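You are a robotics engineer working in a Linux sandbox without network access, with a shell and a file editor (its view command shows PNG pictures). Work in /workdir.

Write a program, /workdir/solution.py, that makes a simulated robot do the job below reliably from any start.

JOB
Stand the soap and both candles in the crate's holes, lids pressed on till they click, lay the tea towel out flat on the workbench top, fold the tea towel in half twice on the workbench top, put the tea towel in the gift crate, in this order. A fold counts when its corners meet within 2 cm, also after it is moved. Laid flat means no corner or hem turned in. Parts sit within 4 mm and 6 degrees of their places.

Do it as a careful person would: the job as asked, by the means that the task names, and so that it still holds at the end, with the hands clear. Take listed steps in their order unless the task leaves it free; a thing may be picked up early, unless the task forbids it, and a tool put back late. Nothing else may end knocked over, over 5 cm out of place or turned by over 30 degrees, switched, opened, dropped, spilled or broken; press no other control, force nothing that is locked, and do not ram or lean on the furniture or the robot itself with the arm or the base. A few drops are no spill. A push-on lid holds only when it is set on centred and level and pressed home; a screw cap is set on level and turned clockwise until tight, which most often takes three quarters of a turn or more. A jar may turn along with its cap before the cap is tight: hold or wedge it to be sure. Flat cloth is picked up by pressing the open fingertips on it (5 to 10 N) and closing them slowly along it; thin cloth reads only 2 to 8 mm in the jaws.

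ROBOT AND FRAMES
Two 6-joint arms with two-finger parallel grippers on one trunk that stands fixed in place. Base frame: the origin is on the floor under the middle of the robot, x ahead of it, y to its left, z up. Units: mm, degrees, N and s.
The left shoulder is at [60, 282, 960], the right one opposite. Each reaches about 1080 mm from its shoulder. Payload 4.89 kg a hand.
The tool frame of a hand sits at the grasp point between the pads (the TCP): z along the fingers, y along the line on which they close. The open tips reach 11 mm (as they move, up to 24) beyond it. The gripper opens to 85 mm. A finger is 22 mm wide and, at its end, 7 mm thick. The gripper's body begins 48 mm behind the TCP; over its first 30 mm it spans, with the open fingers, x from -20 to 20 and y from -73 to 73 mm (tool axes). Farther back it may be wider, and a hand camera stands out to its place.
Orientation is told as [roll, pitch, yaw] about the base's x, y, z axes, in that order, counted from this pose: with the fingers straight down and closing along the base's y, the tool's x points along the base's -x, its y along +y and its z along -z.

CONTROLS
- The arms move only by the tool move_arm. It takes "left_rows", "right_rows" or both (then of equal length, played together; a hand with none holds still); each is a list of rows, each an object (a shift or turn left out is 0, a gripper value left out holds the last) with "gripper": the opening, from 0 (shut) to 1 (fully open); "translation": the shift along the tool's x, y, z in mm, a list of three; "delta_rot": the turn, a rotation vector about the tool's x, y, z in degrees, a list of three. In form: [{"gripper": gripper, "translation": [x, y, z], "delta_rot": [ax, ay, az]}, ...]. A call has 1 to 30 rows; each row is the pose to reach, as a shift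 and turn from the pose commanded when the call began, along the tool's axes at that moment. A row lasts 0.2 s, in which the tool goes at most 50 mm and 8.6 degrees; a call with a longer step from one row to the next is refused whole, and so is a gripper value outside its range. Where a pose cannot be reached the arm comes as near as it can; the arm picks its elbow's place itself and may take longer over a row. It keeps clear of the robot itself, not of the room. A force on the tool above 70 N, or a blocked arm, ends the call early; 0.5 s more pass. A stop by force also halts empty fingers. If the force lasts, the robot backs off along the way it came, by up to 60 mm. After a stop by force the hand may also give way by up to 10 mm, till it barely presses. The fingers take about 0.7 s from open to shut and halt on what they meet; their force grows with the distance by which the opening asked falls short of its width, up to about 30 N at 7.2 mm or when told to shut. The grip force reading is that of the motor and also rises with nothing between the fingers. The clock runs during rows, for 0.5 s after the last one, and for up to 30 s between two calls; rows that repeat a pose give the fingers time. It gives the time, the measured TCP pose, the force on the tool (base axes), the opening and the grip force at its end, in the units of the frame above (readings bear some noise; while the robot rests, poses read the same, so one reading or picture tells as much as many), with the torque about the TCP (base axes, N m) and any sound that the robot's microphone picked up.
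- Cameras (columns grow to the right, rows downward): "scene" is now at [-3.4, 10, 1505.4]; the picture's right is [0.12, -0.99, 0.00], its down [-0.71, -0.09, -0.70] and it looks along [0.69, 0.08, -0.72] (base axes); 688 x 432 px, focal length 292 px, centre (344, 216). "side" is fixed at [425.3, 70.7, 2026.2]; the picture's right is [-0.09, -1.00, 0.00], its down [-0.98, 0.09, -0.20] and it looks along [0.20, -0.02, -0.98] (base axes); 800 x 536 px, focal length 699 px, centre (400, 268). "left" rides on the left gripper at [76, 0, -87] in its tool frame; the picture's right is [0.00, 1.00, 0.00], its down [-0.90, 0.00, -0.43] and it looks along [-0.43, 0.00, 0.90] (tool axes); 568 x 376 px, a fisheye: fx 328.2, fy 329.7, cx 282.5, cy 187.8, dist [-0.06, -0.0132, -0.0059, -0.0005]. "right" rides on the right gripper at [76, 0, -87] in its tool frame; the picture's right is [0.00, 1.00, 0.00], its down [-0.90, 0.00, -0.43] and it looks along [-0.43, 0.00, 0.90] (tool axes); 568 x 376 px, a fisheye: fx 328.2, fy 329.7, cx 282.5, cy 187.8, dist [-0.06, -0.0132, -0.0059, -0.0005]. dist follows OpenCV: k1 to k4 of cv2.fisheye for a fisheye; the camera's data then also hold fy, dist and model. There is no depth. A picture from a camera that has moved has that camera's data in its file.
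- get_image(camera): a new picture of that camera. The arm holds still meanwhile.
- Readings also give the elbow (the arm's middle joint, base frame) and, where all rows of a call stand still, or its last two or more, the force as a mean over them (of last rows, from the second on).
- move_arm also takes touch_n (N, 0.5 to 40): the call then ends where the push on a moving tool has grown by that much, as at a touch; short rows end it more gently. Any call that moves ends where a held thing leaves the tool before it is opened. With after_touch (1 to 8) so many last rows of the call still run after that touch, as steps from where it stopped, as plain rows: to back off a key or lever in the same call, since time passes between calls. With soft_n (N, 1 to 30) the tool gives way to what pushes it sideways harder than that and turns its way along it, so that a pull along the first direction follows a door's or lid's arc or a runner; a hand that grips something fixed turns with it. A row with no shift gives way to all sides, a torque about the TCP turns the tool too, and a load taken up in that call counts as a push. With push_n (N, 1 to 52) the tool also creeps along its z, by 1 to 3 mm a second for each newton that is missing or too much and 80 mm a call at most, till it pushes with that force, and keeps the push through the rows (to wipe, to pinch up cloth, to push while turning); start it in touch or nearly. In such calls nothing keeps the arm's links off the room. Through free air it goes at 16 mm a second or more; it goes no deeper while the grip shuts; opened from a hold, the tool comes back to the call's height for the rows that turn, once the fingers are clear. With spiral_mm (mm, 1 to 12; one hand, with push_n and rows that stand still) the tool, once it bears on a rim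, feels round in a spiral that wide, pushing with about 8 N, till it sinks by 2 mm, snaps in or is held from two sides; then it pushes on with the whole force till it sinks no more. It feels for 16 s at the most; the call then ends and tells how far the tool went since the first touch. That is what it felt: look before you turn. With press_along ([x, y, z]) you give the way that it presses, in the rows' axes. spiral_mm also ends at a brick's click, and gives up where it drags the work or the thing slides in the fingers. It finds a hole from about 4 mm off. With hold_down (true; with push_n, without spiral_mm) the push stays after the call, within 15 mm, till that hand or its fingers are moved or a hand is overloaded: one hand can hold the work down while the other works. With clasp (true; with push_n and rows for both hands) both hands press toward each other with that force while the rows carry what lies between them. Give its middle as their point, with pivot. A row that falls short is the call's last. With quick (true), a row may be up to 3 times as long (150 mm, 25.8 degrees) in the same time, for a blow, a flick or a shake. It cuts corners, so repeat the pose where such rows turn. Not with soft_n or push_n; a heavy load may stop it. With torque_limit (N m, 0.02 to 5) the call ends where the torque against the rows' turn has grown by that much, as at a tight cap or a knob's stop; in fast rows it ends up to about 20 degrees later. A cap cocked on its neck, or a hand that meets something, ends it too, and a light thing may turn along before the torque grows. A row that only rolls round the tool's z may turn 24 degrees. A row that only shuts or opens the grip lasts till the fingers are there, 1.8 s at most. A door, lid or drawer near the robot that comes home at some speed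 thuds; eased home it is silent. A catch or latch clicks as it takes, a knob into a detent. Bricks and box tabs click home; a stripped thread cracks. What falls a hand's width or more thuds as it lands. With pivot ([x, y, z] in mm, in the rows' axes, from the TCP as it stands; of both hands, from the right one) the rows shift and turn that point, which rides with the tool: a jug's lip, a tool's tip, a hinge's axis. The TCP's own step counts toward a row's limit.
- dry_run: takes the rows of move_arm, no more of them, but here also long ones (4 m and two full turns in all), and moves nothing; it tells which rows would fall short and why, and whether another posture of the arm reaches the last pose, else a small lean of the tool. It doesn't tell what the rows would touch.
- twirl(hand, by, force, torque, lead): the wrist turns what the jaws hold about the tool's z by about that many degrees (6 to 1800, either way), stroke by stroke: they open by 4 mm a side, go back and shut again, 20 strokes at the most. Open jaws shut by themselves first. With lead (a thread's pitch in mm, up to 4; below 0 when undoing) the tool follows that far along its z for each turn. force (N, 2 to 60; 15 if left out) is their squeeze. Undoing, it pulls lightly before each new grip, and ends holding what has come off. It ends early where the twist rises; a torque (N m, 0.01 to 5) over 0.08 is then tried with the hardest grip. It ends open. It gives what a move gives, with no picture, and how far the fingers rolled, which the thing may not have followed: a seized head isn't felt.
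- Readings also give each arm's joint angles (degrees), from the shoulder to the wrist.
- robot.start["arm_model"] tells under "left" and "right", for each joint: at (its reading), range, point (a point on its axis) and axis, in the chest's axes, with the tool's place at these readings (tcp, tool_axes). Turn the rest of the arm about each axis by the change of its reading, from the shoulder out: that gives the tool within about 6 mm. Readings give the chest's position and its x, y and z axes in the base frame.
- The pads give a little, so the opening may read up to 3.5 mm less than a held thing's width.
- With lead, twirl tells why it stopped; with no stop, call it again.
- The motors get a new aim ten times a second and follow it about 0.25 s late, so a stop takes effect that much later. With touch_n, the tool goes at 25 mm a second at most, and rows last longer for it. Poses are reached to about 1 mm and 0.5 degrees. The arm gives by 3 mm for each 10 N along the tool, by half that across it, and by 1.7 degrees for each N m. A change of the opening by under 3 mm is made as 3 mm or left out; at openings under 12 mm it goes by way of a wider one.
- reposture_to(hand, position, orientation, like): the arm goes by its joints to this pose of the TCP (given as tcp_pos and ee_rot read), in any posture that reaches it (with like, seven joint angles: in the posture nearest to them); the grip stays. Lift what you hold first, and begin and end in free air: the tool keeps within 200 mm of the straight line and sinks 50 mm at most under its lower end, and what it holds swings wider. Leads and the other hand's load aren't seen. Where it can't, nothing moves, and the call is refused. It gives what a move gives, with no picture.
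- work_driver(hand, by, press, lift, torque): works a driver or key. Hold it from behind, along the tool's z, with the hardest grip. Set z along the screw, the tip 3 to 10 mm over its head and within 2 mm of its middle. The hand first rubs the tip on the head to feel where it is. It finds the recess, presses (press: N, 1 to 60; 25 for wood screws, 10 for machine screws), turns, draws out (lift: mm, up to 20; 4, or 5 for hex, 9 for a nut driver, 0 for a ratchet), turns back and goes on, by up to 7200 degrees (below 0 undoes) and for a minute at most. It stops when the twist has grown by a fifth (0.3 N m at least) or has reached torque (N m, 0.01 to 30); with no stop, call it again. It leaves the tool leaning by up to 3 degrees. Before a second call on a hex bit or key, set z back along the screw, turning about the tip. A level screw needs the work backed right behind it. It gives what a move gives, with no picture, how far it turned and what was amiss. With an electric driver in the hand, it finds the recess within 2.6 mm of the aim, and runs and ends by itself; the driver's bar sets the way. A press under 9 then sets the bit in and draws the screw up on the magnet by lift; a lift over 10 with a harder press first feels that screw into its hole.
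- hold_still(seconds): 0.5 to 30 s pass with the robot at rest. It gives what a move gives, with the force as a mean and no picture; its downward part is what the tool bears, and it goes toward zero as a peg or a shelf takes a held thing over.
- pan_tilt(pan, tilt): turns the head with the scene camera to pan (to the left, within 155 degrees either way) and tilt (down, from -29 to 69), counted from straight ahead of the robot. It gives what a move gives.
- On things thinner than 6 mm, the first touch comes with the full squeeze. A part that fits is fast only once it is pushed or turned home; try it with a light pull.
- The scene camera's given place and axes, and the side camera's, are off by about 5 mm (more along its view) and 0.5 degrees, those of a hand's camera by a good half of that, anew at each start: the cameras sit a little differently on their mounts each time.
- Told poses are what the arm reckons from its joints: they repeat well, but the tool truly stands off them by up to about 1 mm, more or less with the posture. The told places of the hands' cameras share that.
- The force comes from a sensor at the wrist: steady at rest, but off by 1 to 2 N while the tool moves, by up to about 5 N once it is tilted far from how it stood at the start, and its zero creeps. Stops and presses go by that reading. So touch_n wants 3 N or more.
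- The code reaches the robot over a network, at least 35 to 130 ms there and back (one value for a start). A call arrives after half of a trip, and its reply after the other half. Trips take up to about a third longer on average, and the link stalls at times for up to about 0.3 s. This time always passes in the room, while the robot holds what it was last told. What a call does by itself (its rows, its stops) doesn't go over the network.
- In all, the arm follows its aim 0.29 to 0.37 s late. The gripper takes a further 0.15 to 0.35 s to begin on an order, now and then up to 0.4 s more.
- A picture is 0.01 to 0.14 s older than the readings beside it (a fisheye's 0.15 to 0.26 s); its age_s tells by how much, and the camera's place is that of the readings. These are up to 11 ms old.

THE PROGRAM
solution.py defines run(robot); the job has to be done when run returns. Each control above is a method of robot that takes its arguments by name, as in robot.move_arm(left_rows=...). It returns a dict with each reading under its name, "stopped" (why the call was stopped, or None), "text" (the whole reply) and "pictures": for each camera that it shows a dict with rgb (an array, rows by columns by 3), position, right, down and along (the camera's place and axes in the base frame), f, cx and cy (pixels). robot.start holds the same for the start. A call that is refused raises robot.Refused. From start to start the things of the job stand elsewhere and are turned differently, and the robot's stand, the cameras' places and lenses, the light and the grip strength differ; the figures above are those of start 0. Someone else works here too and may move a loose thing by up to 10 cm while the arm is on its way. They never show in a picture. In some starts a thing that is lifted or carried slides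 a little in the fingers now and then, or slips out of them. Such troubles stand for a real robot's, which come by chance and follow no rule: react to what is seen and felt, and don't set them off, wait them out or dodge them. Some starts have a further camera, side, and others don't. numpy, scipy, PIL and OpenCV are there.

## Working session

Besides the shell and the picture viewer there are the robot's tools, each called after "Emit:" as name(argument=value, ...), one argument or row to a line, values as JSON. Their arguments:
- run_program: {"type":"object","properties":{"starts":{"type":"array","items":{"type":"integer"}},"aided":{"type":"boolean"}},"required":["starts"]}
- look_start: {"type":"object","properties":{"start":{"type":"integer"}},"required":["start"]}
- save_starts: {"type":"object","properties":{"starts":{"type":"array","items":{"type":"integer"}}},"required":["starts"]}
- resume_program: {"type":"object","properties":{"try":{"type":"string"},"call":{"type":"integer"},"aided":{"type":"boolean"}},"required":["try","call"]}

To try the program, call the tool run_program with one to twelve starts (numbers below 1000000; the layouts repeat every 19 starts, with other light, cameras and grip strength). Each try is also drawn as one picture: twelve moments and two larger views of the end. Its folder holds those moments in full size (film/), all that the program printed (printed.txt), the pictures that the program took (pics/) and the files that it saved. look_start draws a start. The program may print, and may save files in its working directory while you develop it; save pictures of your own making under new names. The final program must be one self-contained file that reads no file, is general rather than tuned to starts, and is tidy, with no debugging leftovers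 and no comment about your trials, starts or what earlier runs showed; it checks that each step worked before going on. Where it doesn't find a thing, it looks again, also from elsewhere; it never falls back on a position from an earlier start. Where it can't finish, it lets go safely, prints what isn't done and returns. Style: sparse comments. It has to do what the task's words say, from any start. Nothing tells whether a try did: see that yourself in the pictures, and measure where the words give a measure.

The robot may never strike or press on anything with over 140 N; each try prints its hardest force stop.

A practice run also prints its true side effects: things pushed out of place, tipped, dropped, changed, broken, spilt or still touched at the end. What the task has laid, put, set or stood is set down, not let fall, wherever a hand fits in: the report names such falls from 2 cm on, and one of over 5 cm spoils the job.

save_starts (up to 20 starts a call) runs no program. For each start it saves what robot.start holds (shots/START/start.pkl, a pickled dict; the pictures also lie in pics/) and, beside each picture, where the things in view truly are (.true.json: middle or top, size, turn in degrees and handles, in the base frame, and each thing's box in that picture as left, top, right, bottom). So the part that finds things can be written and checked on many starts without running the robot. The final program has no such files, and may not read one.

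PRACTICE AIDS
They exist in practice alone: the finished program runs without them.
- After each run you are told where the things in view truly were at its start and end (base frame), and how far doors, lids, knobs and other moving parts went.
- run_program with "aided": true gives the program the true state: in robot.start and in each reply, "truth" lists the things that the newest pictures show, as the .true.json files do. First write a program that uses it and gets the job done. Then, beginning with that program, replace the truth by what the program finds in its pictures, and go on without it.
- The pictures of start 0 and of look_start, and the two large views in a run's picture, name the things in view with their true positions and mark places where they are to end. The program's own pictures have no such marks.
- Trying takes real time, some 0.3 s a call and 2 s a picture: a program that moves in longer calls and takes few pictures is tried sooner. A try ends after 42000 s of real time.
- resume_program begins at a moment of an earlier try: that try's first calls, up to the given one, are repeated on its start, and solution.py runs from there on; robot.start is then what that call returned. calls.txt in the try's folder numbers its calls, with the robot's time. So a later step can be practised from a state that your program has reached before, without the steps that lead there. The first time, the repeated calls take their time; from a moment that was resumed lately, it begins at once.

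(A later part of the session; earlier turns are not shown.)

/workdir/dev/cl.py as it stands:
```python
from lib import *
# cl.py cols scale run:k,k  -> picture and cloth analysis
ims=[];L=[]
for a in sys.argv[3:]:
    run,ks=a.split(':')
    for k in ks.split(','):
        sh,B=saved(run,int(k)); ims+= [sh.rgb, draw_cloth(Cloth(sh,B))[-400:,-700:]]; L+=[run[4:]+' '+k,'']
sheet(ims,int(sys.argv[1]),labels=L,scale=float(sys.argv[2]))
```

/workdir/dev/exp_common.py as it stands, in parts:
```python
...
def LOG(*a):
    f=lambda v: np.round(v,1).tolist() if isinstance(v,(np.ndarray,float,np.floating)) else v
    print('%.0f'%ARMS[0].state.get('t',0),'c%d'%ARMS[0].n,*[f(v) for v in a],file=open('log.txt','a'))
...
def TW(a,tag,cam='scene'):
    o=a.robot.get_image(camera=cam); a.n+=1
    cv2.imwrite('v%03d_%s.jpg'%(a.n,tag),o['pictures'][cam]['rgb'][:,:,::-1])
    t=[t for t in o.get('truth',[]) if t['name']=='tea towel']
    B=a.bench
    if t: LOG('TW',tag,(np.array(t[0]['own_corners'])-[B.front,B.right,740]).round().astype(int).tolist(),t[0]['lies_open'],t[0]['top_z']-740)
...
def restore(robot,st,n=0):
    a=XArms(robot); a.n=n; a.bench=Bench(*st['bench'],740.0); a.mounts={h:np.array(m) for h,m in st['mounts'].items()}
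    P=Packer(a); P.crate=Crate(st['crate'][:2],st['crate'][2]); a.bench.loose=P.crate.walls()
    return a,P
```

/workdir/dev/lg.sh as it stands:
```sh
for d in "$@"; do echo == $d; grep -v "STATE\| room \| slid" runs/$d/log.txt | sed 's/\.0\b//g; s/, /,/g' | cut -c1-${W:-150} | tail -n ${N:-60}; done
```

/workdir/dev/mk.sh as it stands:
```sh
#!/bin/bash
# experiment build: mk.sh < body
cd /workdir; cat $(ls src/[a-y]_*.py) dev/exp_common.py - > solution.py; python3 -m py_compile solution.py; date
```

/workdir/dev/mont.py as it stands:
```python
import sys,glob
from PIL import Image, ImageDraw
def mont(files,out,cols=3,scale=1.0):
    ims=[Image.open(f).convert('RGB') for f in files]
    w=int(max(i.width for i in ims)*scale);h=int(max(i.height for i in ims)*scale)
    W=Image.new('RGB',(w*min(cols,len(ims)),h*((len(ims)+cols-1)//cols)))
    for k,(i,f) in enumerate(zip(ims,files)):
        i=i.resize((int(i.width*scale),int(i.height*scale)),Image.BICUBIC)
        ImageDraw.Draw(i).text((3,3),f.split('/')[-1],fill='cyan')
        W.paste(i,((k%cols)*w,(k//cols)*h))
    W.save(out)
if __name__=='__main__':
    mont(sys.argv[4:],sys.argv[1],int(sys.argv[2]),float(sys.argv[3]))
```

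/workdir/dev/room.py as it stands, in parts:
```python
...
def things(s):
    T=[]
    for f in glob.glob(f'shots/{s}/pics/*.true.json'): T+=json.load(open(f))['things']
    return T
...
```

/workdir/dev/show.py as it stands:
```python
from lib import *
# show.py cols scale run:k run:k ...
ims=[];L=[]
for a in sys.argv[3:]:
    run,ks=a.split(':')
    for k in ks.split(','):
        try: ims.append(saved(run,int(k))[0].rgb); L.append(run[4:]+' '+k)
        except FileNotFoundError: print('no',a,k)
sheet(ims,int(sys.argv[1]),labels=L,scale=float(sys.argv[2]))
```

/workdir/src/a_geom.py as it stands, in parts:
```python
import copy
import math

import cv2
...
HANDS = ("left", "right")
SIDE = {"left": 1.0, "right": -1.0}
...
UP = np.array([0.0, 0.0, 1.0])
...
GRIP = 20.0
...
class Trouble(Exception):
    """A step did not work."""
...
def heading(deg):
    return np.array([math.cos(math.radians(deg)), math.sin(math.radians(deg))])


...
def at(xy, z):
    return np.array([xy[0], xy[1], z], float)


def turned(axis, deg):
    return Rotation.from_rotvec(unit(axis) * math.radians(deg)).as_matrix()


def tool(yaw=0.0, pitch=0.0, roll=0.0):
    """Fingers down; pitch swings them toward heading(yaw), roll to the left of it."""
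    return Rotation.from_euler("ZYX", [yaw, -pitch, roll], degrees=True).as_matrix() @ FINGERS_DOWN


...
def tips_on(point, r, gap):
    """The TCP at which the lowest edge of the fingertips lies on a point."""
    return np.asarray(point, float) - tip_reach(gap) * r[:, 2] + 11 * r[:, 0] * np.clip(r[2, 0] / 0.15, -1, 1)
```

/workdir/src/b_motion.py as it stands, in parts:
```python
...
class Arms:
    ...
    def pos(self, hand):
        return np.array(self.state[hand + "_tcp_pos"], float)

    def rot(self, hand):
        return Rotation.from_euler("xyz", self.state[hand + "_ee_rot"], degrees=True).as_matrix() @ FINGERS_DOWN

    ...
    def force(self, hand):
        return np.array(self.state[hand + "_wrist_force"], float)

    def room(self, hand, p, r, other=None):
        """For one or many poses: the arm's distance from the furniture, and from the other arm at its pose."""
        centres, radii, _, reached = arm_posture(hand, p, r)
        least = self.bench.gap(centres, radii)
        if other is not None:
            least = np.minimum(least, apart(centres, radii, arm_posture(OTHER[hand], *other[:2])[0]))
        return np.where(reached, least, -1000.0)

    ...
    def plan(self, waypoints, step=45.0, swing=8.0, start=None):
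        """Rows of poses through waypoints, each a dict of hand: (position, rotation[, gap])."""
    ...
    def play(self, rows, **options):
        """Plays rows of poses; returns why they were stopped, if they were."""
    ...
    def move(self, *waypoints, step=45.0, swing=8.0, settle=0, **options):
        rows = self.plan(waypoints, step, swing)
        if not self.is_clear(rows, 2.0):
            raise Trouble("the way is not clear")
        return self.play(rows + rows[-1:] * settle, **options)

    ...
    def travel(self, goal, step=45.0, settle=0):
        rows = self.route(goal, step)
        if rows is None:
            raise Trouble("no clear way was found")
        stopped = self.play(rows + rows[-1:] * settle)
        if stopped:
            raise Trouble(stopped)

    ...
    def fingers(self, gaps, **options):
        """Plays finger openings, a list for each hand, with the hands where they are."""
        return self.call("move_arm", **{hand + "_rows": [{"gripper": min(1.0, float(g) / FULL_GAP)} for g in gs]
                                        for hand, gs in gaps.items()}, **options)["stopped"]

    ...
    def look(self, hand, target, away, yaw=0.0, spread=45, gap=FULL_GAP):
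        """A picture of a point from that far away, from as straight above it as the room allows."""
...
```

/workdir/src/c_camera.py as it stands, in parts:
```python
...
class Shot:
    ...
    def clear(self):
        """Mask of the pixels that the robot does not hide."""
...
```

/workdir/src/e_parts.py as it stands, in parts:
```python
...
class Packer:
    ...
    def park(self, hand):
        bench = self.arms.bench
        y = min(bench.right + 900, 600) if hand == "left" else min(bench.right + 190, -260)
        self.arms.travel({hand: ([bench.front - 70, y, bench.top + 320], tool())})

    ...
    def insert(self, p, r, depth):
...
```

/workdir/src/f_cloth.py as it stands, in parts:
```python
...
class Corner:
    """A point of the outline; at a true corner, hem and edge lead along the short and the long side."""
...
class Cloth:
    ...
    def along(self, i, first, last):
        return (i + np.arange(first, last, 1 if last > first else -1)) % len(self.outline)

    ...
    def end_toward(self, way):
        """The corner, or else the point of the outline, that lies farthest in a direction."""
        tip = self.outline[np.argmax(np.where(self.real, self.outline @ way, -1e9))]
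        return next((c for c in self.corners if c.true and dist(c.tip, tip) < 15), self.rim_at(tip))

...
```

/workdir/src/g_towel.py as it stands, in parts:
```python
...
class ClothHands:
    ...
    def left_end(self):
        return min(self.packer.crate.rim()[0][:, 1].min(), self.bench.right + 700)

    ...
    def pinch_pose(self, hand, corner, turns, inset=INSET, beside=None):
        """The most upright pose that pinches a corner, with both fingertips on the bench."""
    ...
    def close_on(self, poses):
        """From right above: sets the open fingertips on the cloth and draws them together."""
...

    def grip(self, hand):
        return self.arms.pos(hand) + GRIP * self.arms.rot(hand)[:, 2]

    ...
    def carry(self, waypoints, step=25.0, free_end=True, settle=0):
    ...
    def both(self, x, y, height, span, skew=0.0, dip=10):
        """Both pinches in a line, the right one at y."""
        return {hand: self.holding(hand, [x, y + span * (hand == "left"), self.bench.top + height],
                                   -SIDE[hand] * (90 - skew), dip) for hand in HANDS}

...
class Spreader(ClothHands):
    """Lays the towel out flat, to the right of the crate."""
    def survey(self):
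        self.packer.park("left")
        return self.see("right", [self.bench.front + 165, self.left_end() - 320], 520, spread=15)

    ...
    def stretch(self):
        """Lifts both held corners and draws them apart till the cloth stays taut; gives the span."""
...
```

View /workdir/viz/m.png

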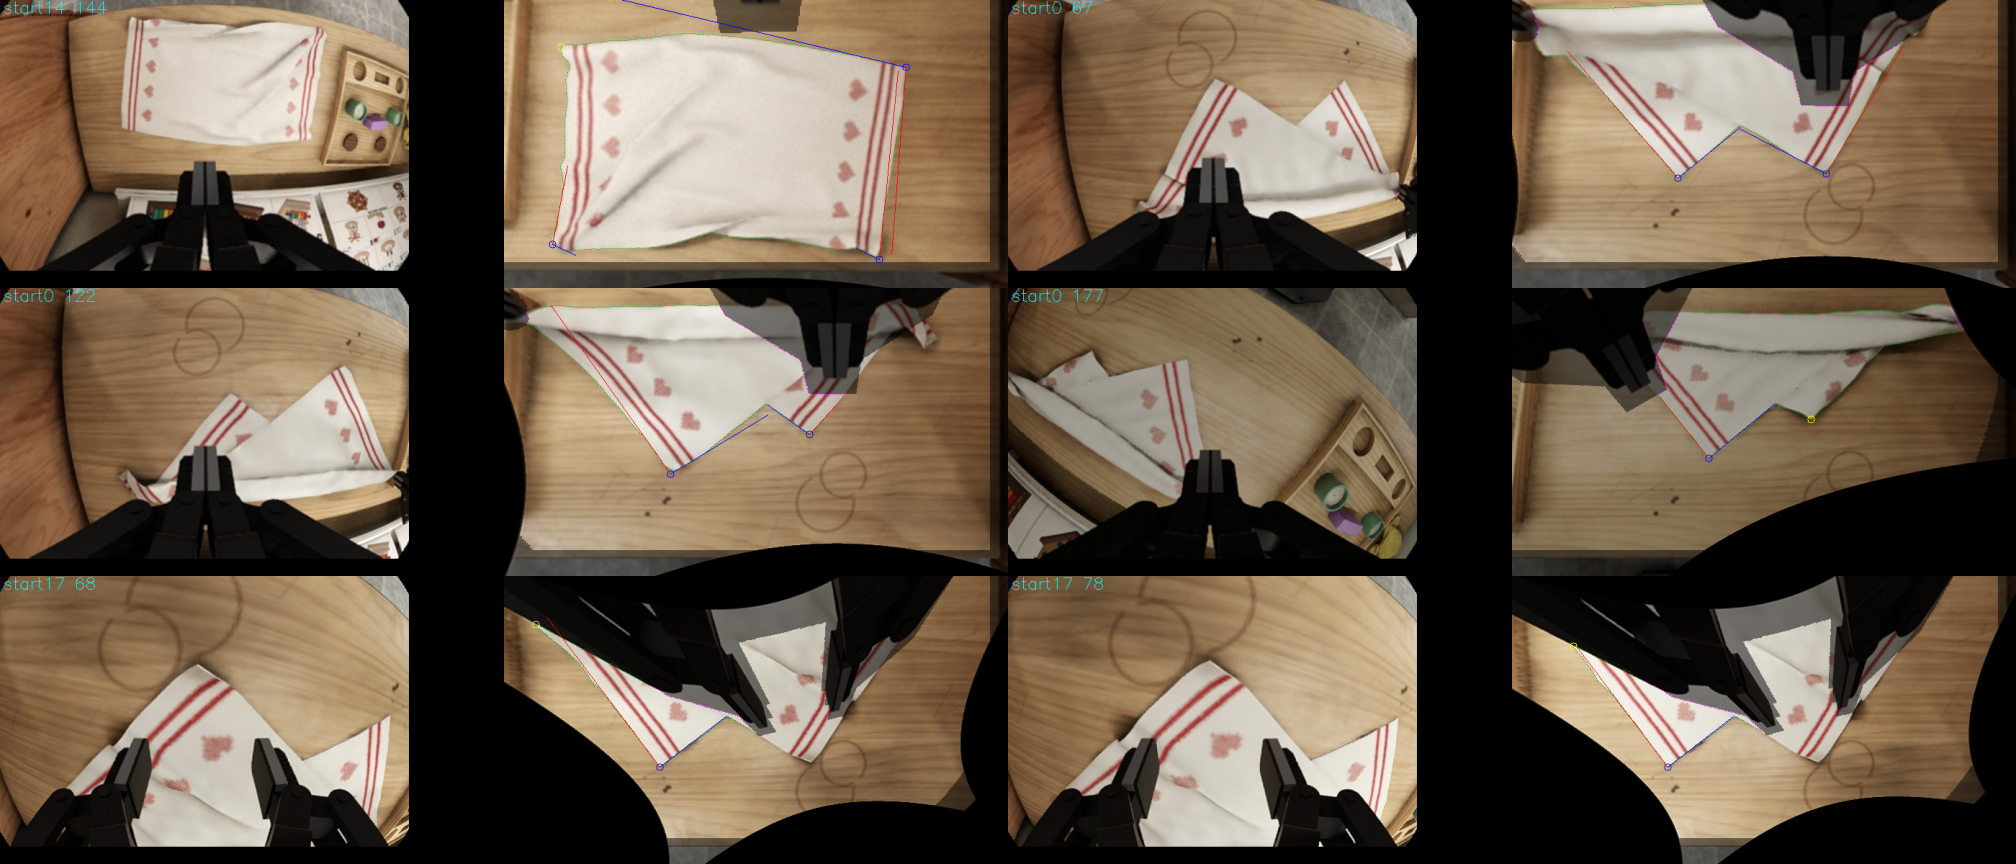

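```bash
cd /workdir && python3 - <<'E'
import re
s=open('src/g_towel.py').read()
s=s.replace('''    def grip(self, hand):''','''    def touch_poses(self, strokes):
        """For each hand the most upright turn in which its shut fingers can wipe from one point to another."""
        options = sorted((abs(pitch) + abs(roll) + 0.05 * abs(yaw), yaw, pitch, roll) for yaw in range(-90, 91, 30)
                         for pitch in (0, 10, 20, 30) for roll in (0, -15, 15, -30, 30))
        r = np.array([tool(0, pitch, roll) @ turned(UP, -yaw) for _, yaw, pitch, roll in options])
        paths = {hand: np.array([[tips_on(at(xy, self.bench.top + z), each, 0.0) for each in r]
                                 for xy, z in ((start, 50), (start, 0), (end, 0), (end, 50))])
                 for hand, (start, end) in strokes.items()}
        fitting = {hand: np.flatnonzero(np.min([self.arms.room(hand, p, r) for p in path], axis=0) > 10)[:25]
                   for hand, path in paths.items()}
        for picks in sorted(itertools.product(*fitting.values()), key=sum):
            steps = [{hand: (paths[hand][i, k], r[k], 0.0) for hand, k in zip(strokes, picks)} for i in range(4)]
            if min(map(self.arms.clearance, steps)) > 10:
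                return steps
        raise Trouble("there is no room to smooth the towel")

    def wipe(self, strokes, force=5.0):
        """Sets the fingertips on the cloth and draws it along."""
        arms = self.arms
        above, start, end, _ = self.touch_poses(strokes)
        arms.travel(above, settle=2)
        arms.move({hand: (p + 5 * UP, r) for hand, (p, r, _) in start.items()}, step=15)
        arms.fingers({hand: [0.0] * 5 for hand in strokes}, push_n=force)
        LOG("pressed", [(arms.pos(h) - start[h][0]).round(1).tolist() for h in strokes], [arms.force(h).round().tolist() for h in strokes])
        rows = arms.plan([{hand: (arms.pos(hand) + end[hand][0] - start[hand][0], arms.rot(hand)) for hand in strokes}], 6)
        arms.play(rows + rows[-1:] * 2, push_n=force)
        LOG("wiped", [(arms.pos(h) - end[h][0]).round(1).tolist() for h in strokes], [arms.force(h).round().tolist() for h in strokes])
        arms.move({hand: (arms.pos(hand) + 45 * UP, arms.rot(hand)) for hand in strokes}, step=15)

    def grip(self, hand):''')
open('src/g_towel.py','w').write(s)
s=open('src/a_geom.py').read()
s=s.replace("import copy\n","import copy\nimport itertools\n")
open('src/a_geom.py','w').write(s)
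E
bash dev/mk.sh <<'E'
@guarded
def run(robot):
    a,P=restore(robot,{'bench': (418.5, -429.5), 'crate': [643.2, 372.7, 86.5], 'mounts': {'left': [0.49, 2.8, 6.15, 0.02, 0.13, -0.11], 'right': [-1.71, 0.68, -0.32, -0.17, 0.16, 0.07]}},144)
    S=Spreader(a,P); o=np.array([418.5,-429.5])
    S.wipe({'right':(o+[250,147],o+[305,125]),'left':(o+[272,575],o+[312,585])}); TW(a,'w1')
    S.wipe({'right':(o+[75,180],o+[60,130]),'left':(o+[65,585],o+[55,595])}); TW(a,'w2')
    c=S.survey(); LOG('END',c.area,[((k.tip-o).round().tolist(),k.true) for k in c.corners])
E
```

```text
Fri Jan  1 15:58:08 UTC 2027
```

Emit:
resume_program(
  try="runs/019_start14",
  call=144,
  aided=true,
)

```text
start 14: the program ran to its end; ended at 384 s after 15 calls; force stops 0; side effects: none; picture: runs/020_start14/film.png
truly, at the start (base frame, mm): green potted candle middle [626.0, 171.0, 770.0], turned 86.0 degrees; green potted candle middle [638.0, 354.0, 770.0], turned 86.0 degrees; purple soap bar middle [659.0, 261.0, 770.0], turned 94.0 degrees; wooden candle lid middle [724.0, 186.0, 756.0], turned 86.0 degrees; wooden candle lid middle [734.0, 326.0, 756.0], turned 86.0 degrees; tea towel middle [684.0, -299.0, 765.0], its own corners [[678.0, -331.0, 741.0], [769.0, -223.0, 741.0], [653.0, -237.0, 763.0], [548.0, -383.0, 741.0]], 18% lying open; workbench top top [648.0, 160.0, 740.0], turned -90.0 degrees; gift crate top [679.0, 259.0, 746.0], turned 86.0 degrees; ribbon rack leaflet middle [851.0, -60.0, 991.0], turned -90.0 degrees; gift crate middle [644.0, 262.0, 756.0], turned 86.0 degrees; candle pyramid leaflet middle [851.0, 380.0, 991.0], turned -90.0 degrees
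truly, at the end (base frame, mm): green potted candle middle [626.0, 280.0, 770.0], turned 86.0 degrees; green potted candle middle [638.0, 464.0, 770.0], turned 86.0 degrees; purple soap bar middle [659.0, 370.0, 770.0], turned 94.0 degrees; wooden candle lid middle [724.0, 296.0, 756.0], turned 86.0 degrees; wooden candle lid middle [733.0, 436.0, 756.0], turned 86.0 degrees; tea towel middle [600.0, -67.0, 742.0], its own corners [[442.0, 177.0, 741.0], [520.0, -287.0, 743.0], [747.0, -311.0, 741.0], [766.0, 156.0, 741.0]], 90% lying open; workbench top top [648.0, 160.0, 740.0], turned -90.0 degrees; gift crate top [679.0, 369.0, 746.0], turned 86.0 degrees; ribbon rack leaflet middle [851.0, -60.0, 991.0], turned -90.0 degrees; gift crate middle [644.0, 371.0, 756.0], turned 86.0 degrees
```

```bash
cd /workdir; bash dev/lg.sh 020_start14; ls runs/020_start14/*.pkl; python3 dev/cl.py 2 1.2 020_start14:159
```

```text
== 020_start14
363 c147 pressed [[0.3,-1.9,3.3],[1.1,0.2,1.6]] [[-0,0,5],[-1,-0,6]]
366 c148 wiped [[0,0.4,3.2],[0.3,-0.8,1.7]] [[-1,2,3],[-2,-2,5]]
368 c150 TW w1 [[34,598,1],[108,138,3],[332,114,1],[356,586,1]] 0.9 28
373 c153 pressed [[0.3,-0.5,2.5],[-0.1,0,1.6]] [[-1,1,6],[-2,1,10]]
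376 c154 wiped [[-0.6,-0.1,3],[1.2,-1.1,1.6]] [[0,1,1],[1,-2,4]]
378 c156 TW w2 [[24,606,1],[102,142,3],[328,118,1],[348,586,1]] 0.9 21
384 c159 END 139682 [([53,131],True),([329,116],True),([349,587],True),([24,611],True)]
runs/020_start14/shot159.pkl
```

View /workdir/viz/m.png

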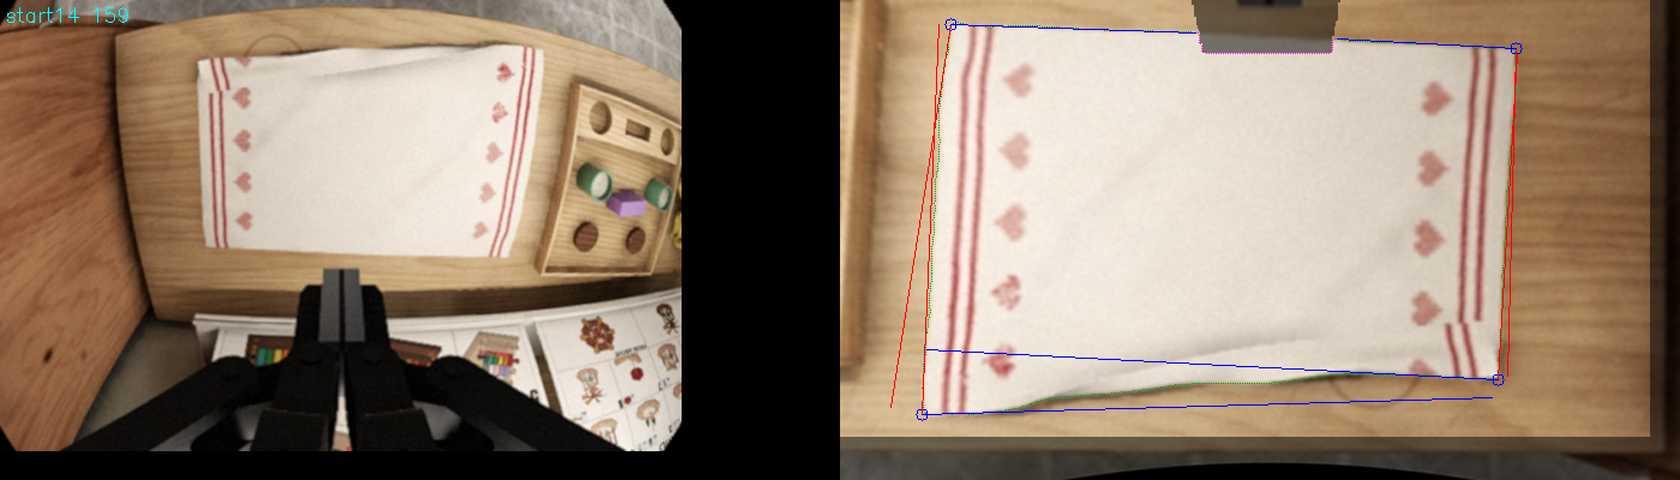

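```bash
cd /workdir && python3 - <<'E'
import sys; sys.path.insert(0,'dev')
from lib import *
for s in range(19):
    t=[t for t in things(s) if t['name']=='tea towel']
    print(s,{k:v for k,v in t[0].items() if k not in('name','box','own_corners','centre')} if t else None)
E
```

```text
0 {'corners': [[649.0, -476.0, 744.0], [850.0, -468.0, 764.0], [883.0, -395.0, 742.0], [607.0, -426.0, 741.0]], 'top_z': 806.0, 'lies_open': 0.18}
1 {'corners': [[644.0, -349.0, 743.0], [868.0, -287.0, 741.0], [870.0, -232.0, 741.0], [603.0, -294.0, 741.0]], 'top_z': 801.0, 'lies_open': 0.19}
2 {'corners': [[504.0, -464.0, 741.0], [738.0, -468.0, 752.0], [773.0, -414.0, 750.0], [479.0, -421.0, 741.0]], 'top_z': 807.0, 'lies_open': 0.18}
3 {'corners': [[829.0, -364.0, 741.0], [818.0, -282.0, 748.0], [578.0, -306.0, 741.0], [614.0, -362.0, 746.0]], 'top_z': 807.0, 'lies_open': 0.18}
4 {'corners': [[663.0, -385.0, 741.0], [894.0, -363.0, 755.0], [900.0, -317.0, 741.0], [633.0, -347.0, 741.0]], 'top_z': 812.0, 'lies_open': 0.18}
5 {'corners': [[608.0, -399.0, 752.0], [834.0, -323.0, 756.0], [843.0, -273.0, 750.0], [607.0, -331.0, 741.0]], 'top_z': 808.0, 'lies_open': 0.18}
6 {'corners': [[530.0, -425.0, 742.0], [726.0, -283.0, 753.0], [710.0, -240.0, 741.0], [481.0, -411.0, 741.0]], 'top_z': 809.0, 'lies_open': 0.19}
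7 {'corners': [[501.0, -420.0, 741.0], [740.0, -375.0, 743.0], [739.0, -345.0, 741.0], [475.0, -373.0, 741.0]], 'top_z': 807.0, 'lies_open': 0.18}
8 {'corners': [[663.0, -438.0, 741.0], [839.0, -300.0, 753.0], [817.0, -234.0, 741.0], [615.0, -412.0, 741.0]], 'top_z': 808.0, 'lies_open': 0.19}
9 {'corners': [[593.0, -457.0, 743.0], [772.0, -320.0, 752.0], [713.0, -264.0, 746.0], [532.0, -430.0, 741.0]], 'top_z': 809.0, 'lies_open': 0.18}
10 {'corners': [[556.0, -459.0, 741.0], [761.0, -369.0, 752.0], [762.0, -321.0, 742.0], [513.0, -433.0, 741.0]], 'top_z': 812.0, 'lies_open': 0.18}
11 {'corners': [[616.0, -397.0, 747.0], [825.0, -319.0, 753.0], [787.0, -230.0, 746.0], [571.0, -351.0, 741.0]], 'top_z': 805.0, 'lies_open': 0.19}
12 {'corners': [[542.0, -470.0, 748.0], [742.0, -415.0, 755.0], [768.0, -338.0, 746.0], [497.0, -425.0, 741.0]], 'top_z': 804.0, 'lies_open': 0.18}
13 {'corners': [[464.0, -237.0, 741.0], [687.0, -235.0, 763.0], [726.0, -161.0, 753.0], [462.0, -166.0, 741.0]], 'top_z': 806.0, 'lies_open': 0.19}
14 {'corners': [[595.0, -401.0, 742.0], [791.0, -270.0, 741.0], [769.0, -223.0, 741.0], [548.0, -383.0, 741.0]], 'top_z': 809.0, 'lies_open': 0.18}
15 {'corners': [[600.0, -444.0, 742.0], [769.0, -306.0, 750.0], [743.0, -239.0, 741.0], [552.0, -434.0, 741.0]], 'top_z': 810.0, 'lies_open': 0.19}
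16 {'corners': [[764.0, -493.0, 753.0], [926.0, -345.0, 754.0], [866.0, -285.0, 746.0], [707.0, -428.0, 741.0]], 'top_z': 803.0, 'lies_open': 0.18}
17 {'corners': [[658.0, -529.0, 747.0], [830.0, -386.0, 744.0], [665.0, -365.0, 753.0], [578.0, -487.0, 741.0]], 'top_z': 814.0, 'lies_open': 0.17}
18 {'corners': [[622.0, -531.0, 743.0], [806.0, -446.0, 765.0], [810.0, -360.0, 741.0], [566.0, -495.0, 741.0]], 'top_z': 805.0, 'lies_open': 0.19}
```

```bash
cd /workdir && grep -h "towel" runs/0{03,04,05,06,07,08,09,10,11}*/printed.txt | grep -E "\]\] (0\.[89]|1\.0)" | cut -c1-170 | head -30; grep -H "TW" runs/0{15,16,17,18,19}*/log.txt | grep -E "\]\] (0\.[89]|1\.0)" | cut -c1-170 | head
```

```text
runs/019_start14/log.txt:339 c137 TW down [[28, 592, 4], [44, 160, 3], [274, 122, 1], [292, 590, 1]] 0.8 30.0
runs/019_start14/log.txt:350 c141 TW flat [[28, 602, 1], [56, 156, 3], [274, 122, 1], [292, 590, 1]] 0.8 24.0
```

```bash
cd /workdir && python3 - <<'E'
import glob,re,numpy as np,collections
M=collections.defaultdict(list)
for f in glob.glob('runs/*/log.txt')+glob.glob('runs/*/printed.txt'):
    s=int(re.search(r'start(\d+)',f).group(1))%19
    for l in open(f):
        if ' TW ' in l or 'towel' in l:
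            m=re.search(r'\[\[[-\d., \[\]]*\]\]',l)
            if m:
                c=np.array(eval(m.group(0)))
                if c.shape==(4,3): M[s].append([np.linalg.norm(c[i]-c[j]) for i,j in((0,1),(2,3),(1,2),(3,0),(0,2),(1,3))])
for s in sorted(M): print(s,len(M[s]),np.max(M[s],0).round())
E
```

```text
0 34 [471. 454. 305. 310. 607. 571.]
2 45 [438. 454. 285. 305. 222. 563.]
4 22 [436. 469. 322. 299. 577. 581.]
7 24 [454. 460. 307. 309. 349. 589.]
8 24 [445. 457. 311. 295. 468. 549.]
11 14 [411. 465. 148. 302. 383. 497.]
13 11 [343. 410. 273. 299. 296. 520.]
14 28 [471. 473. 316. 325. 575. 568.]
17 28 [455. 458. 315. 298. 544. 569.]
```

```bash
cd /workdir && bash dev/mk.sh <<'E'
@guarded
def run(robot):
    global PINCH
    a,P=restore(robot,{'bench': (418.5, -429.5), 'crate': [643.2, 372.7, 86.5], 'mounts': {'left': [0.49, 2.8, 6.15, 0.02, 0.13, -0.11], 'right': [-1.71, 0.68, -0.32, -0.17, 0.16, 0.07]}},144)
    S=Spreader(a,P); o=np.array([418.5,-429.5]); f=418.5
    PINCH=42.0
    cs={'right':Corner(o+[276-31,122+18-38],np.array([0,1.])),'left':Corner(o+[296-31,592-18+38],np.array([0,-1.]))}
    poses={}
    for h in ('right','left'):
        poses[h]=S.pinch_pose(h,cs[h],(0,180),beside={k:v[:2] for k,v in poses.items()}); LOG(h,poses[h][2].turn,poses[h][2].pitch)
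        a.travel({h:(poses[h][0]+60*UP,poses[h][1],PINCH)},settle=3)
    S.close_on(poses); TW(a,'pinched','right')
    span=S.stretch(); TW(a,'hang')
    y=S.left_end()-70-span
    S.carry([S.both(f+335,y,320,span-10)],15,settle=5); TW(a,'before')
    S.carry([S.both(f+x,y,h,span-8) for x,h in ((325,275),(200,165),(80,50),(20,22),(-18,8))],18,settle=2); TW(a,'down')
    a.fingers({h:[15,30,45,45,45] for h in HANDS}); S.held.clear()
    a.move({h:(a.pos(h)+[-20,0,70],a.rot(h)) for h in HANDS},step=20); TW(a,'released')
    c=S.survey(); LOG('END',c.area,[((k.tip-o).round().tolist(),k.true) for k in c.corners])
    back={h:c.end_toward(heading(45*SIDE[h])) for h in HANDS}
    S.wipe({h:(k.tip+32*k.inward,np.array([f+330,k.tip[1]+SIDE[h]*4])+32*k.inward) for h,k in back.items()}); TW(a,'w1')
    c=S.survey(); LOG('END',c.area,[((k.tip-o).round().tolist(),k.true) for k in c.corners])
E
```

```text
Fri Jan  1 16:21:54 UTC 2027
```

Emit:
resume_program(
  try="runs/019_start14",
  call=144,
  aided=true,
)

```text
start 14: the program ran to its end; ended at 445 s after 35 calls; force stops 0; side effects: none; picture: runs/021_start14/film.png
truly, at the start (base frame, mm): green potted candle middle [626.0, 171.0, 770.0], turned 86.0 degrees; green potted candle middle [638.0, 354.0, 770.0], turned 86.0 degrees; purple soap bar middle [659.0, 261.0, 770.0], turned 94.0 degrees; wooden candle lid middle [724.0, 186.0, 756.0], turned 86.0 degrees; wooden candle lid middle [734.0, 326.0, 756.0], turned 86.0 degrees; tea towel middle [684.0, -299.0, 765.0], its own corners [[678.0, -331.0, 741.0], [769.0, -223.0, 741.0], [653.0, -237.0, 763.0], [548.0, -383.0, 741.0]], 18% lying open; workbench top top [648.0, 160.0, 740.0], turned -90.0 degrees; gift crate top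 [679.0, 259.0, 746.0], turned 86.0 degrees; ribbon rack leaflet middle [851.0, -60.0, 991.0], turned -90.0 degrees; gift crate middle [644.0, 262.0, 756.0], turned 86.0 degrees; candle pyramid leaflet middle [851.0, 380.0, 991.0], turned -90.0 degrees
truly, at the end (base frame, mm): green potted candle middle [626.0, 280.0, 770.0], turned 86.0 degrees; green potted candle middle [638.0, 464.0, 770.0], turned 86.0 degrees; purple soap bar middle [659.0, 370.0, 770.0], turned 94.0 degrees; wooden candle lid middle [724.0, 296.0, 756.0], turned 86.0 degrees; wooden candle lid middle [733.0, 436.0, 756.0], turned 86.0 degrees; tea towel middle [583.0, -66.0, 741.0], its own corners [[744.0, 168.0, 756.0], [746.0, -304.0, 741.0], [420.0, -305.0, 741.0], [422.0, 171.0, 741.0]], 100% lying open; workbench top top [648.0, 160.0, 740.0], turned -90.0 degrees; gift crate top [679.0, 369.0, 746.0], turned 86.0 degrees; ribbon rack leaflet middle [851.0, -60.0, 991.0], turned -90.0 degrees; gift crate middle [644.0, 371.0, 756.0], turned 86.0 degrees
```

```bash
cd /workdir; bash dev/lg.sh 021_start14; ls runs/021_start14/*.pkl runs/021_start14/v*
```

```text
== 021_start14
357 c144 right 0 -20
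360 c145 left 0 0
375 c148 pinched {'right': 5.3,'left': 2.3}
375 c149 TW pinched [[32,616,1],[70,154,3],[260,120,0],[274,588,0]] 0.8 25
387 c153 span 464.5 True [[-1,-3,1],[-0,3,-1]] [2.1,2.3]
392 c156 span 464.7 True [[-0,-3,-0],[0,3,-1]] [2.1,2.3]
396 c159 TW hang [[182,684,105],[164,220,68],[180,200,330],[184,668,314]] 0.1 361
402 c161 TW before [[358,592,77],[334,128,36],[350,102,305],[350,578,286]] 0.1 326
412 c164 TW down [[224,596,18],[258,128,1],[-2,104,2],[12,578,9]] 0.8 18
418 c167 TW released [[222,596,19],[252,128,1],[-26,112,-58],[-40,582,-78]] 0.8 19
425 c170 END 114616 [([254,124],True),([229,606],True)]
432 c173 pressed [[0.1,-0.2,1.6],[0.7,-1.2,2.5]] [[-1,0,6],[-1,1,6]]
437 c174 wiped [[0.3,-1.2,1.6],[0.5,-0.6,2.5]] [[-2,-1,7],[-1,1,3]]
438 c176 TW w1 [[326,598,16],[328,126,1],[2,124,1],[4,600,1]] 1 16
445 c179 CRASH AttributeError("'NoneType' object has no attribute 'area'") run:1753 run:1783
runs/021_start14/shot170.pkl
runs/021_start14/shot179.pkl
runs/021_start14/v149_pinched.jpg
runs/021_start14/v159_hang.jpg
runs/021_start14/v161_before.jpg
runs/021_start14/v164_down.jpg
runs/021_start14/v167_released.jpg
runs/021_start14/v176_w1.jpg
```

```bash
cd /workdir && python3 dev/show.py 2 1.2 021_start14:170,179 && cp viz/m.png viz/a.png && R=runs/021_start14 && python3 dev/mont.py viz/m.png 3 0.9 $R/v149_pinched.jpg $R/v159_hang.jpg $R/v161_before.jpg $R/v167_released.jpg && python3 - <<'E'
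import cv2,numpy as np
a=cv2.imread('/workdir/viz/a.png');b=cv2.imread('/workdir/viz/m.png')
W=max(a.shape[1],b.shape[1]); p=lambda i:np.pad(i,((0,0),(0,W-i.shape[1]),(0,0)))
cv2.imwrite('/workdir/viz/m.png',np.vstack([p(b),p(a)]))
E
```

```text
(no output)
```

View /workdir/viz/m.png

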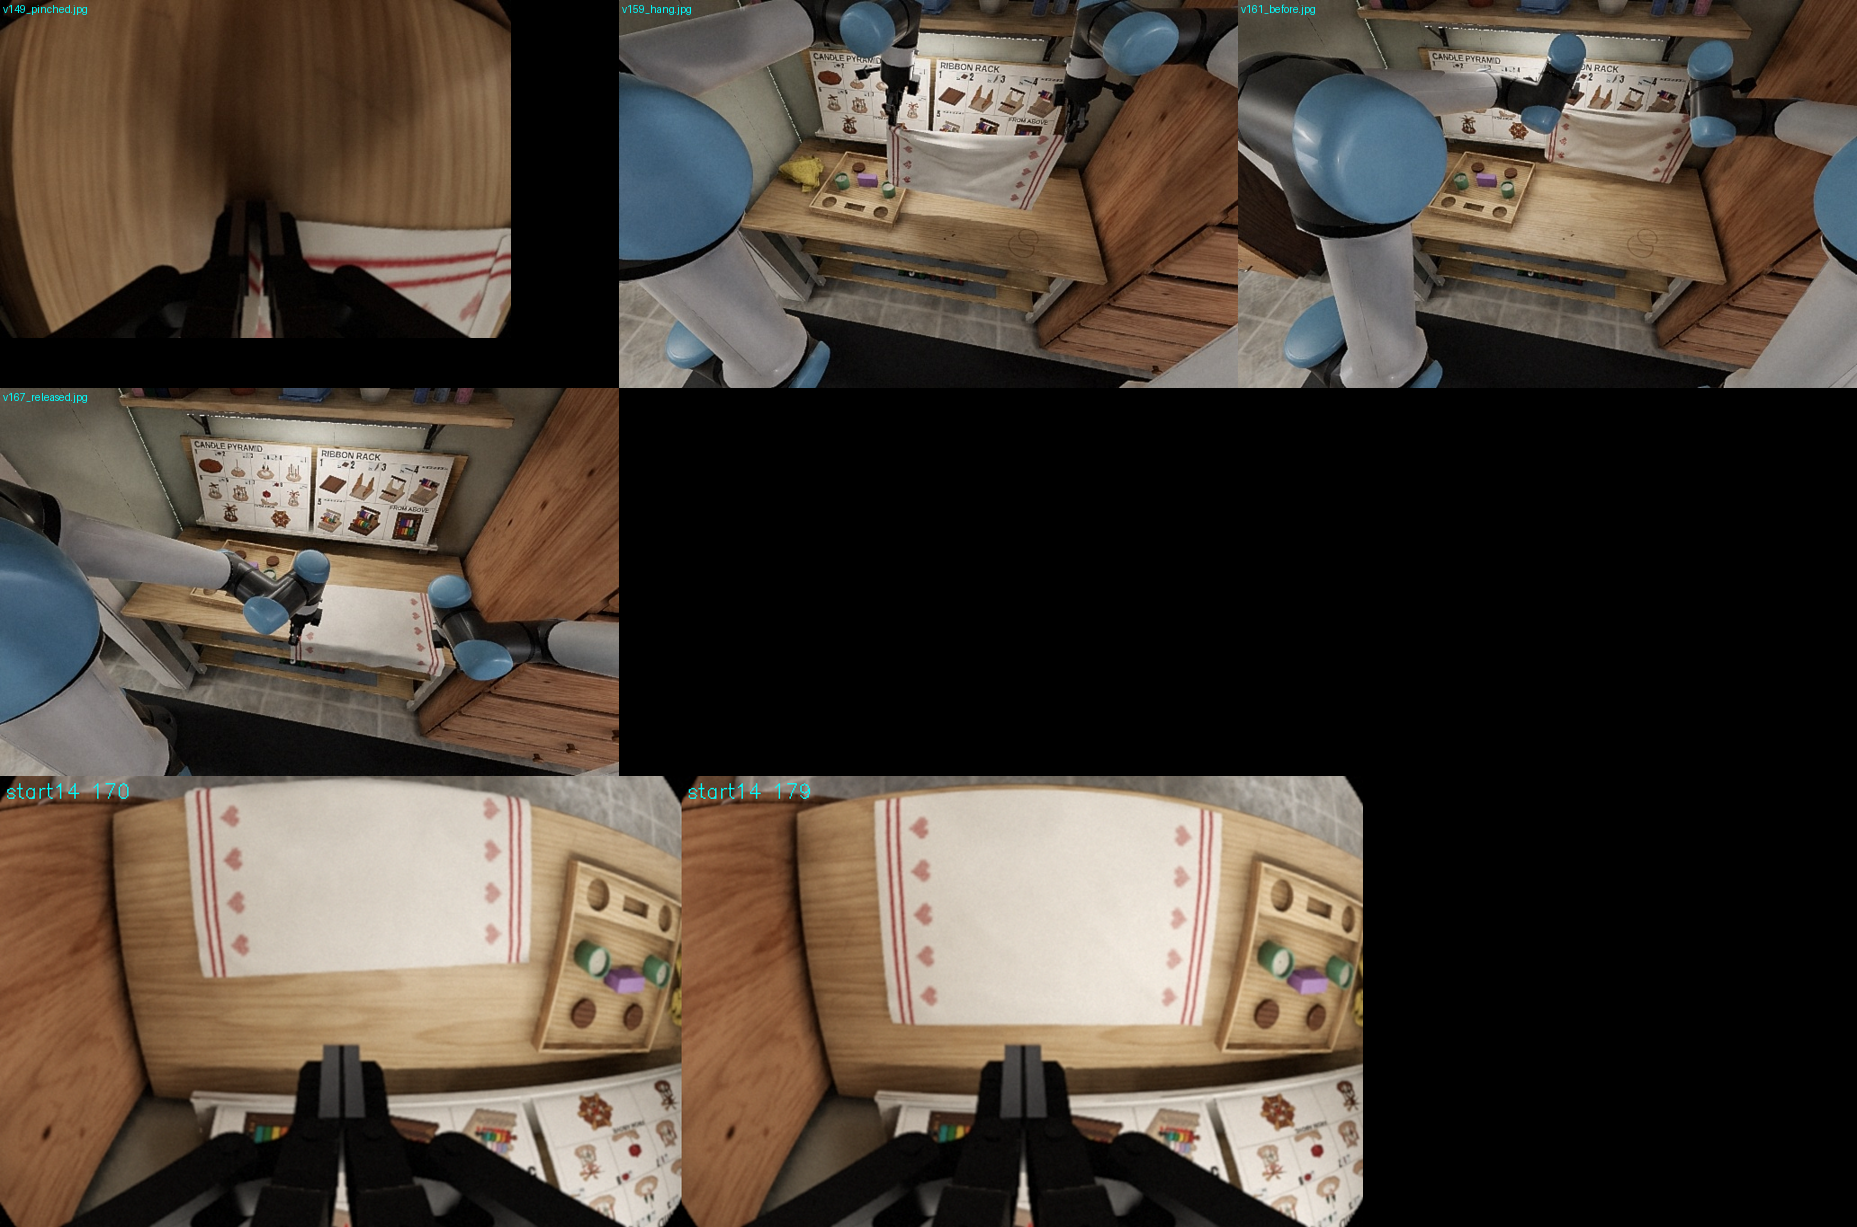

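```bash
cd /workdir && bash dev/mk.sh <<'E'
@guarded
def run(robot):
    global PINCH
    a,P=restore(robot,{'bench': (418.5, -429.5), 'crate': [643.2, 372.7, 86.5], 'mounts': {'left': [0.49, 2.8, 6.15, 0.02, 0.13, -0.11], 'right': [-1.71, 0.68, -0.32, -0.17, 0.16, 0.07]}},179)
    S=Spreader(a,P); o=np.array([418.5,-429.5]); f=418.5
    PINCH=34.0
    back={'right':o+[328,126],'left':o+[326,600]}; front={'right':o+[2,124],'left':o+[4,600]}
    cs={h:Corner(back[h]+[-15+38,-SIDE[h]*27],np.array([-1.,0])) for h in HANDS}
    poses={}
    for h in ('right','left'):
        poses[h]=S.pinch_pose(h,cs[h],(180,),beside={k:v[:2] for k,v in poses.items()}); LOG(h,poses[h][2].turn,poses[h][2].pitch)
        a.travel({h:(poses[h][0]+60*UP,poses[h][1],PINCH)},settle=3)
    S.close_on(poses); TW(a,'pinched','left')
    def pose(h,s,z,pitch):
        r=tool(0,pitch); xy=back[h]+s*(front[h]-back[h])+[-15+30*s,-SIDE[h]*30]
        return at(xy,740+z)-GRIP*r[:,2],r
    S.carry([{h:pose(h,s,z,p) for h in HANDS} for s,z,p in ((0.1,40,5),(0.3,100,15),(0.5,125,30))],15); TW(a,'mid')
    S.carry([{h:pose(h,s,z,p) for h in HANDS} for s,z,p in ((0.75,75,50),(0.95,30,60),(1.0,18,60))],12,settle=2); TW(a,'down'); TW(a,'down','left')
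    LOG([a.state[h+'_ee_rot'] for h in HANDS],[a.force(h).round().tolist() for h in HANDS])
    a.fingers({h:[12,22,34,34,34] for h in HANDS}); S.held.clear(); TW(a,'open','left')
    a.move({h:(a.pos(h)+[-45,0,15],a.rot(h)) for h in HANDS},{h:(a.pos(h)+[-45,0,80],a.rot(h)) for h in HANDS},step=10); TW(a,'released')
    P.park('left'); a.look('right',at(o+[100,360],740),420,0,15,gap=0); TW(a,'end','right')
E
```

```text
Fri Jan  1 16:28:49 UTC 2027
```

Emit:
resume_program(
  try="runs/021_start14",
  call=179,
  aided=true,
)

```text
start 14: the program ran to its end; ended at 445 s after 0 calls; force stops 0; side effects: none; picture: runs/022_start14/film.png
truly, at the start (base frame, mm): green potted candle middle [626.0, 171.0, 770.0], turned 86.0 degrees; green potted candle middle [638.0, 354.0, 770.0], turned 86.0 degrees; purple soap bar middle [659.0, 261.0, 770.0], turned 94.0 degrees; wooden candle lid middle [724.0, 186.0, 756.0], turned 86.0 degrees; wooden candle lid middle [734.0, 326.0, 756.0], turned 86.0 degrees; tea towel middle [684.0, -299.0, 765.0], its own corners [[678.0, -331.0, 741.0], [769.0, -223.0, 741.0], [653.0, -237.0, 763.0], [548.0, -383.0, 741.0]], 18% lying open; workbench top top [648.0, 160.0, 740.0], turned -90.0 degrees; gift crate top [679.0, 259.0, 746.0], turned 86.0 degrees; ribbon rack leaflet middle [851.0, -60.0, 991.0], turned -90.0 degrees; gift crate middle [644.0, 262.0, 756.0], turned 86.0 degrees; candle pyramid leaflet middle [851.0, 380.0, 991.0], turned -90.0 degrees
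truly, at the end (base frame, mm): green potted candle middle [626.0, 280.0, 770.0], turned 86.0 degrees; green potted candle middle [638.0, 464.0, 770.0], turned 86.0 degrees; purple soap bar middle [659.0, 370.0, 770.0], turned 94.0 degrees; wooden candle lid middle [724.0, 296.0, 756.0], turned 86.0 degrees; wooden candle lid middle [733.0, 436.0, 756.0], turned 86.0 degrees; tea towel middle [583.0, -66.0, 741.0], its own corners [[744.0, 168.0, 756.0], [746.0, -304.0, 741.0], [420.0, -305.0, 741.0], [422.0, 171.0, 741.0]], 100% lying open; workbench top top [648.0, 160.0, 740.0], turned -90.0 degrees; gift crate top [679.0, 369.0, 746.0], turned 86.0 degrees; ribbon rack leaflet middle [851.0, -60.0, 991.0], turned -90.0 degrees; gift crate middle [644.0, 371.0, 756.0], turned 86.0 degrees
```

```bash
cd /workdir; bash dev/lg.sh 022_start14; python3 dev/mont.py viz/m.png 3 0.9 runs/022_start14/v*
```

```text
== 022_start14
445 c179 CRASH TypeError("'NoneType' object is not subscriptable") run:1753 run:1772Traceback (most recent call last):
  File "/workdir/dev/mont.py", line 13, in <module>
    mont(sys.argv[4:],sys.argv[1],int(sys.argv[2]),float(sys.argv[3]))
    ~~~~^^^^^^^^^^^^^^^^^^^^^^^^^^^^^^^^^^^^^^^^^^^^^^^^^^^^^^^^^^^^^^
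  File "/workdir/dev/mont.py", line 4, in mont
    ims=[Image.open(f).convert('RGB') for f in files]
         ~~~~~~~~~~^^^
    fp = builtins.open(filename, "rb")
FileNotFoundError: [Errno 2] No such file or directory: 'runs/022_start14/v*'
```

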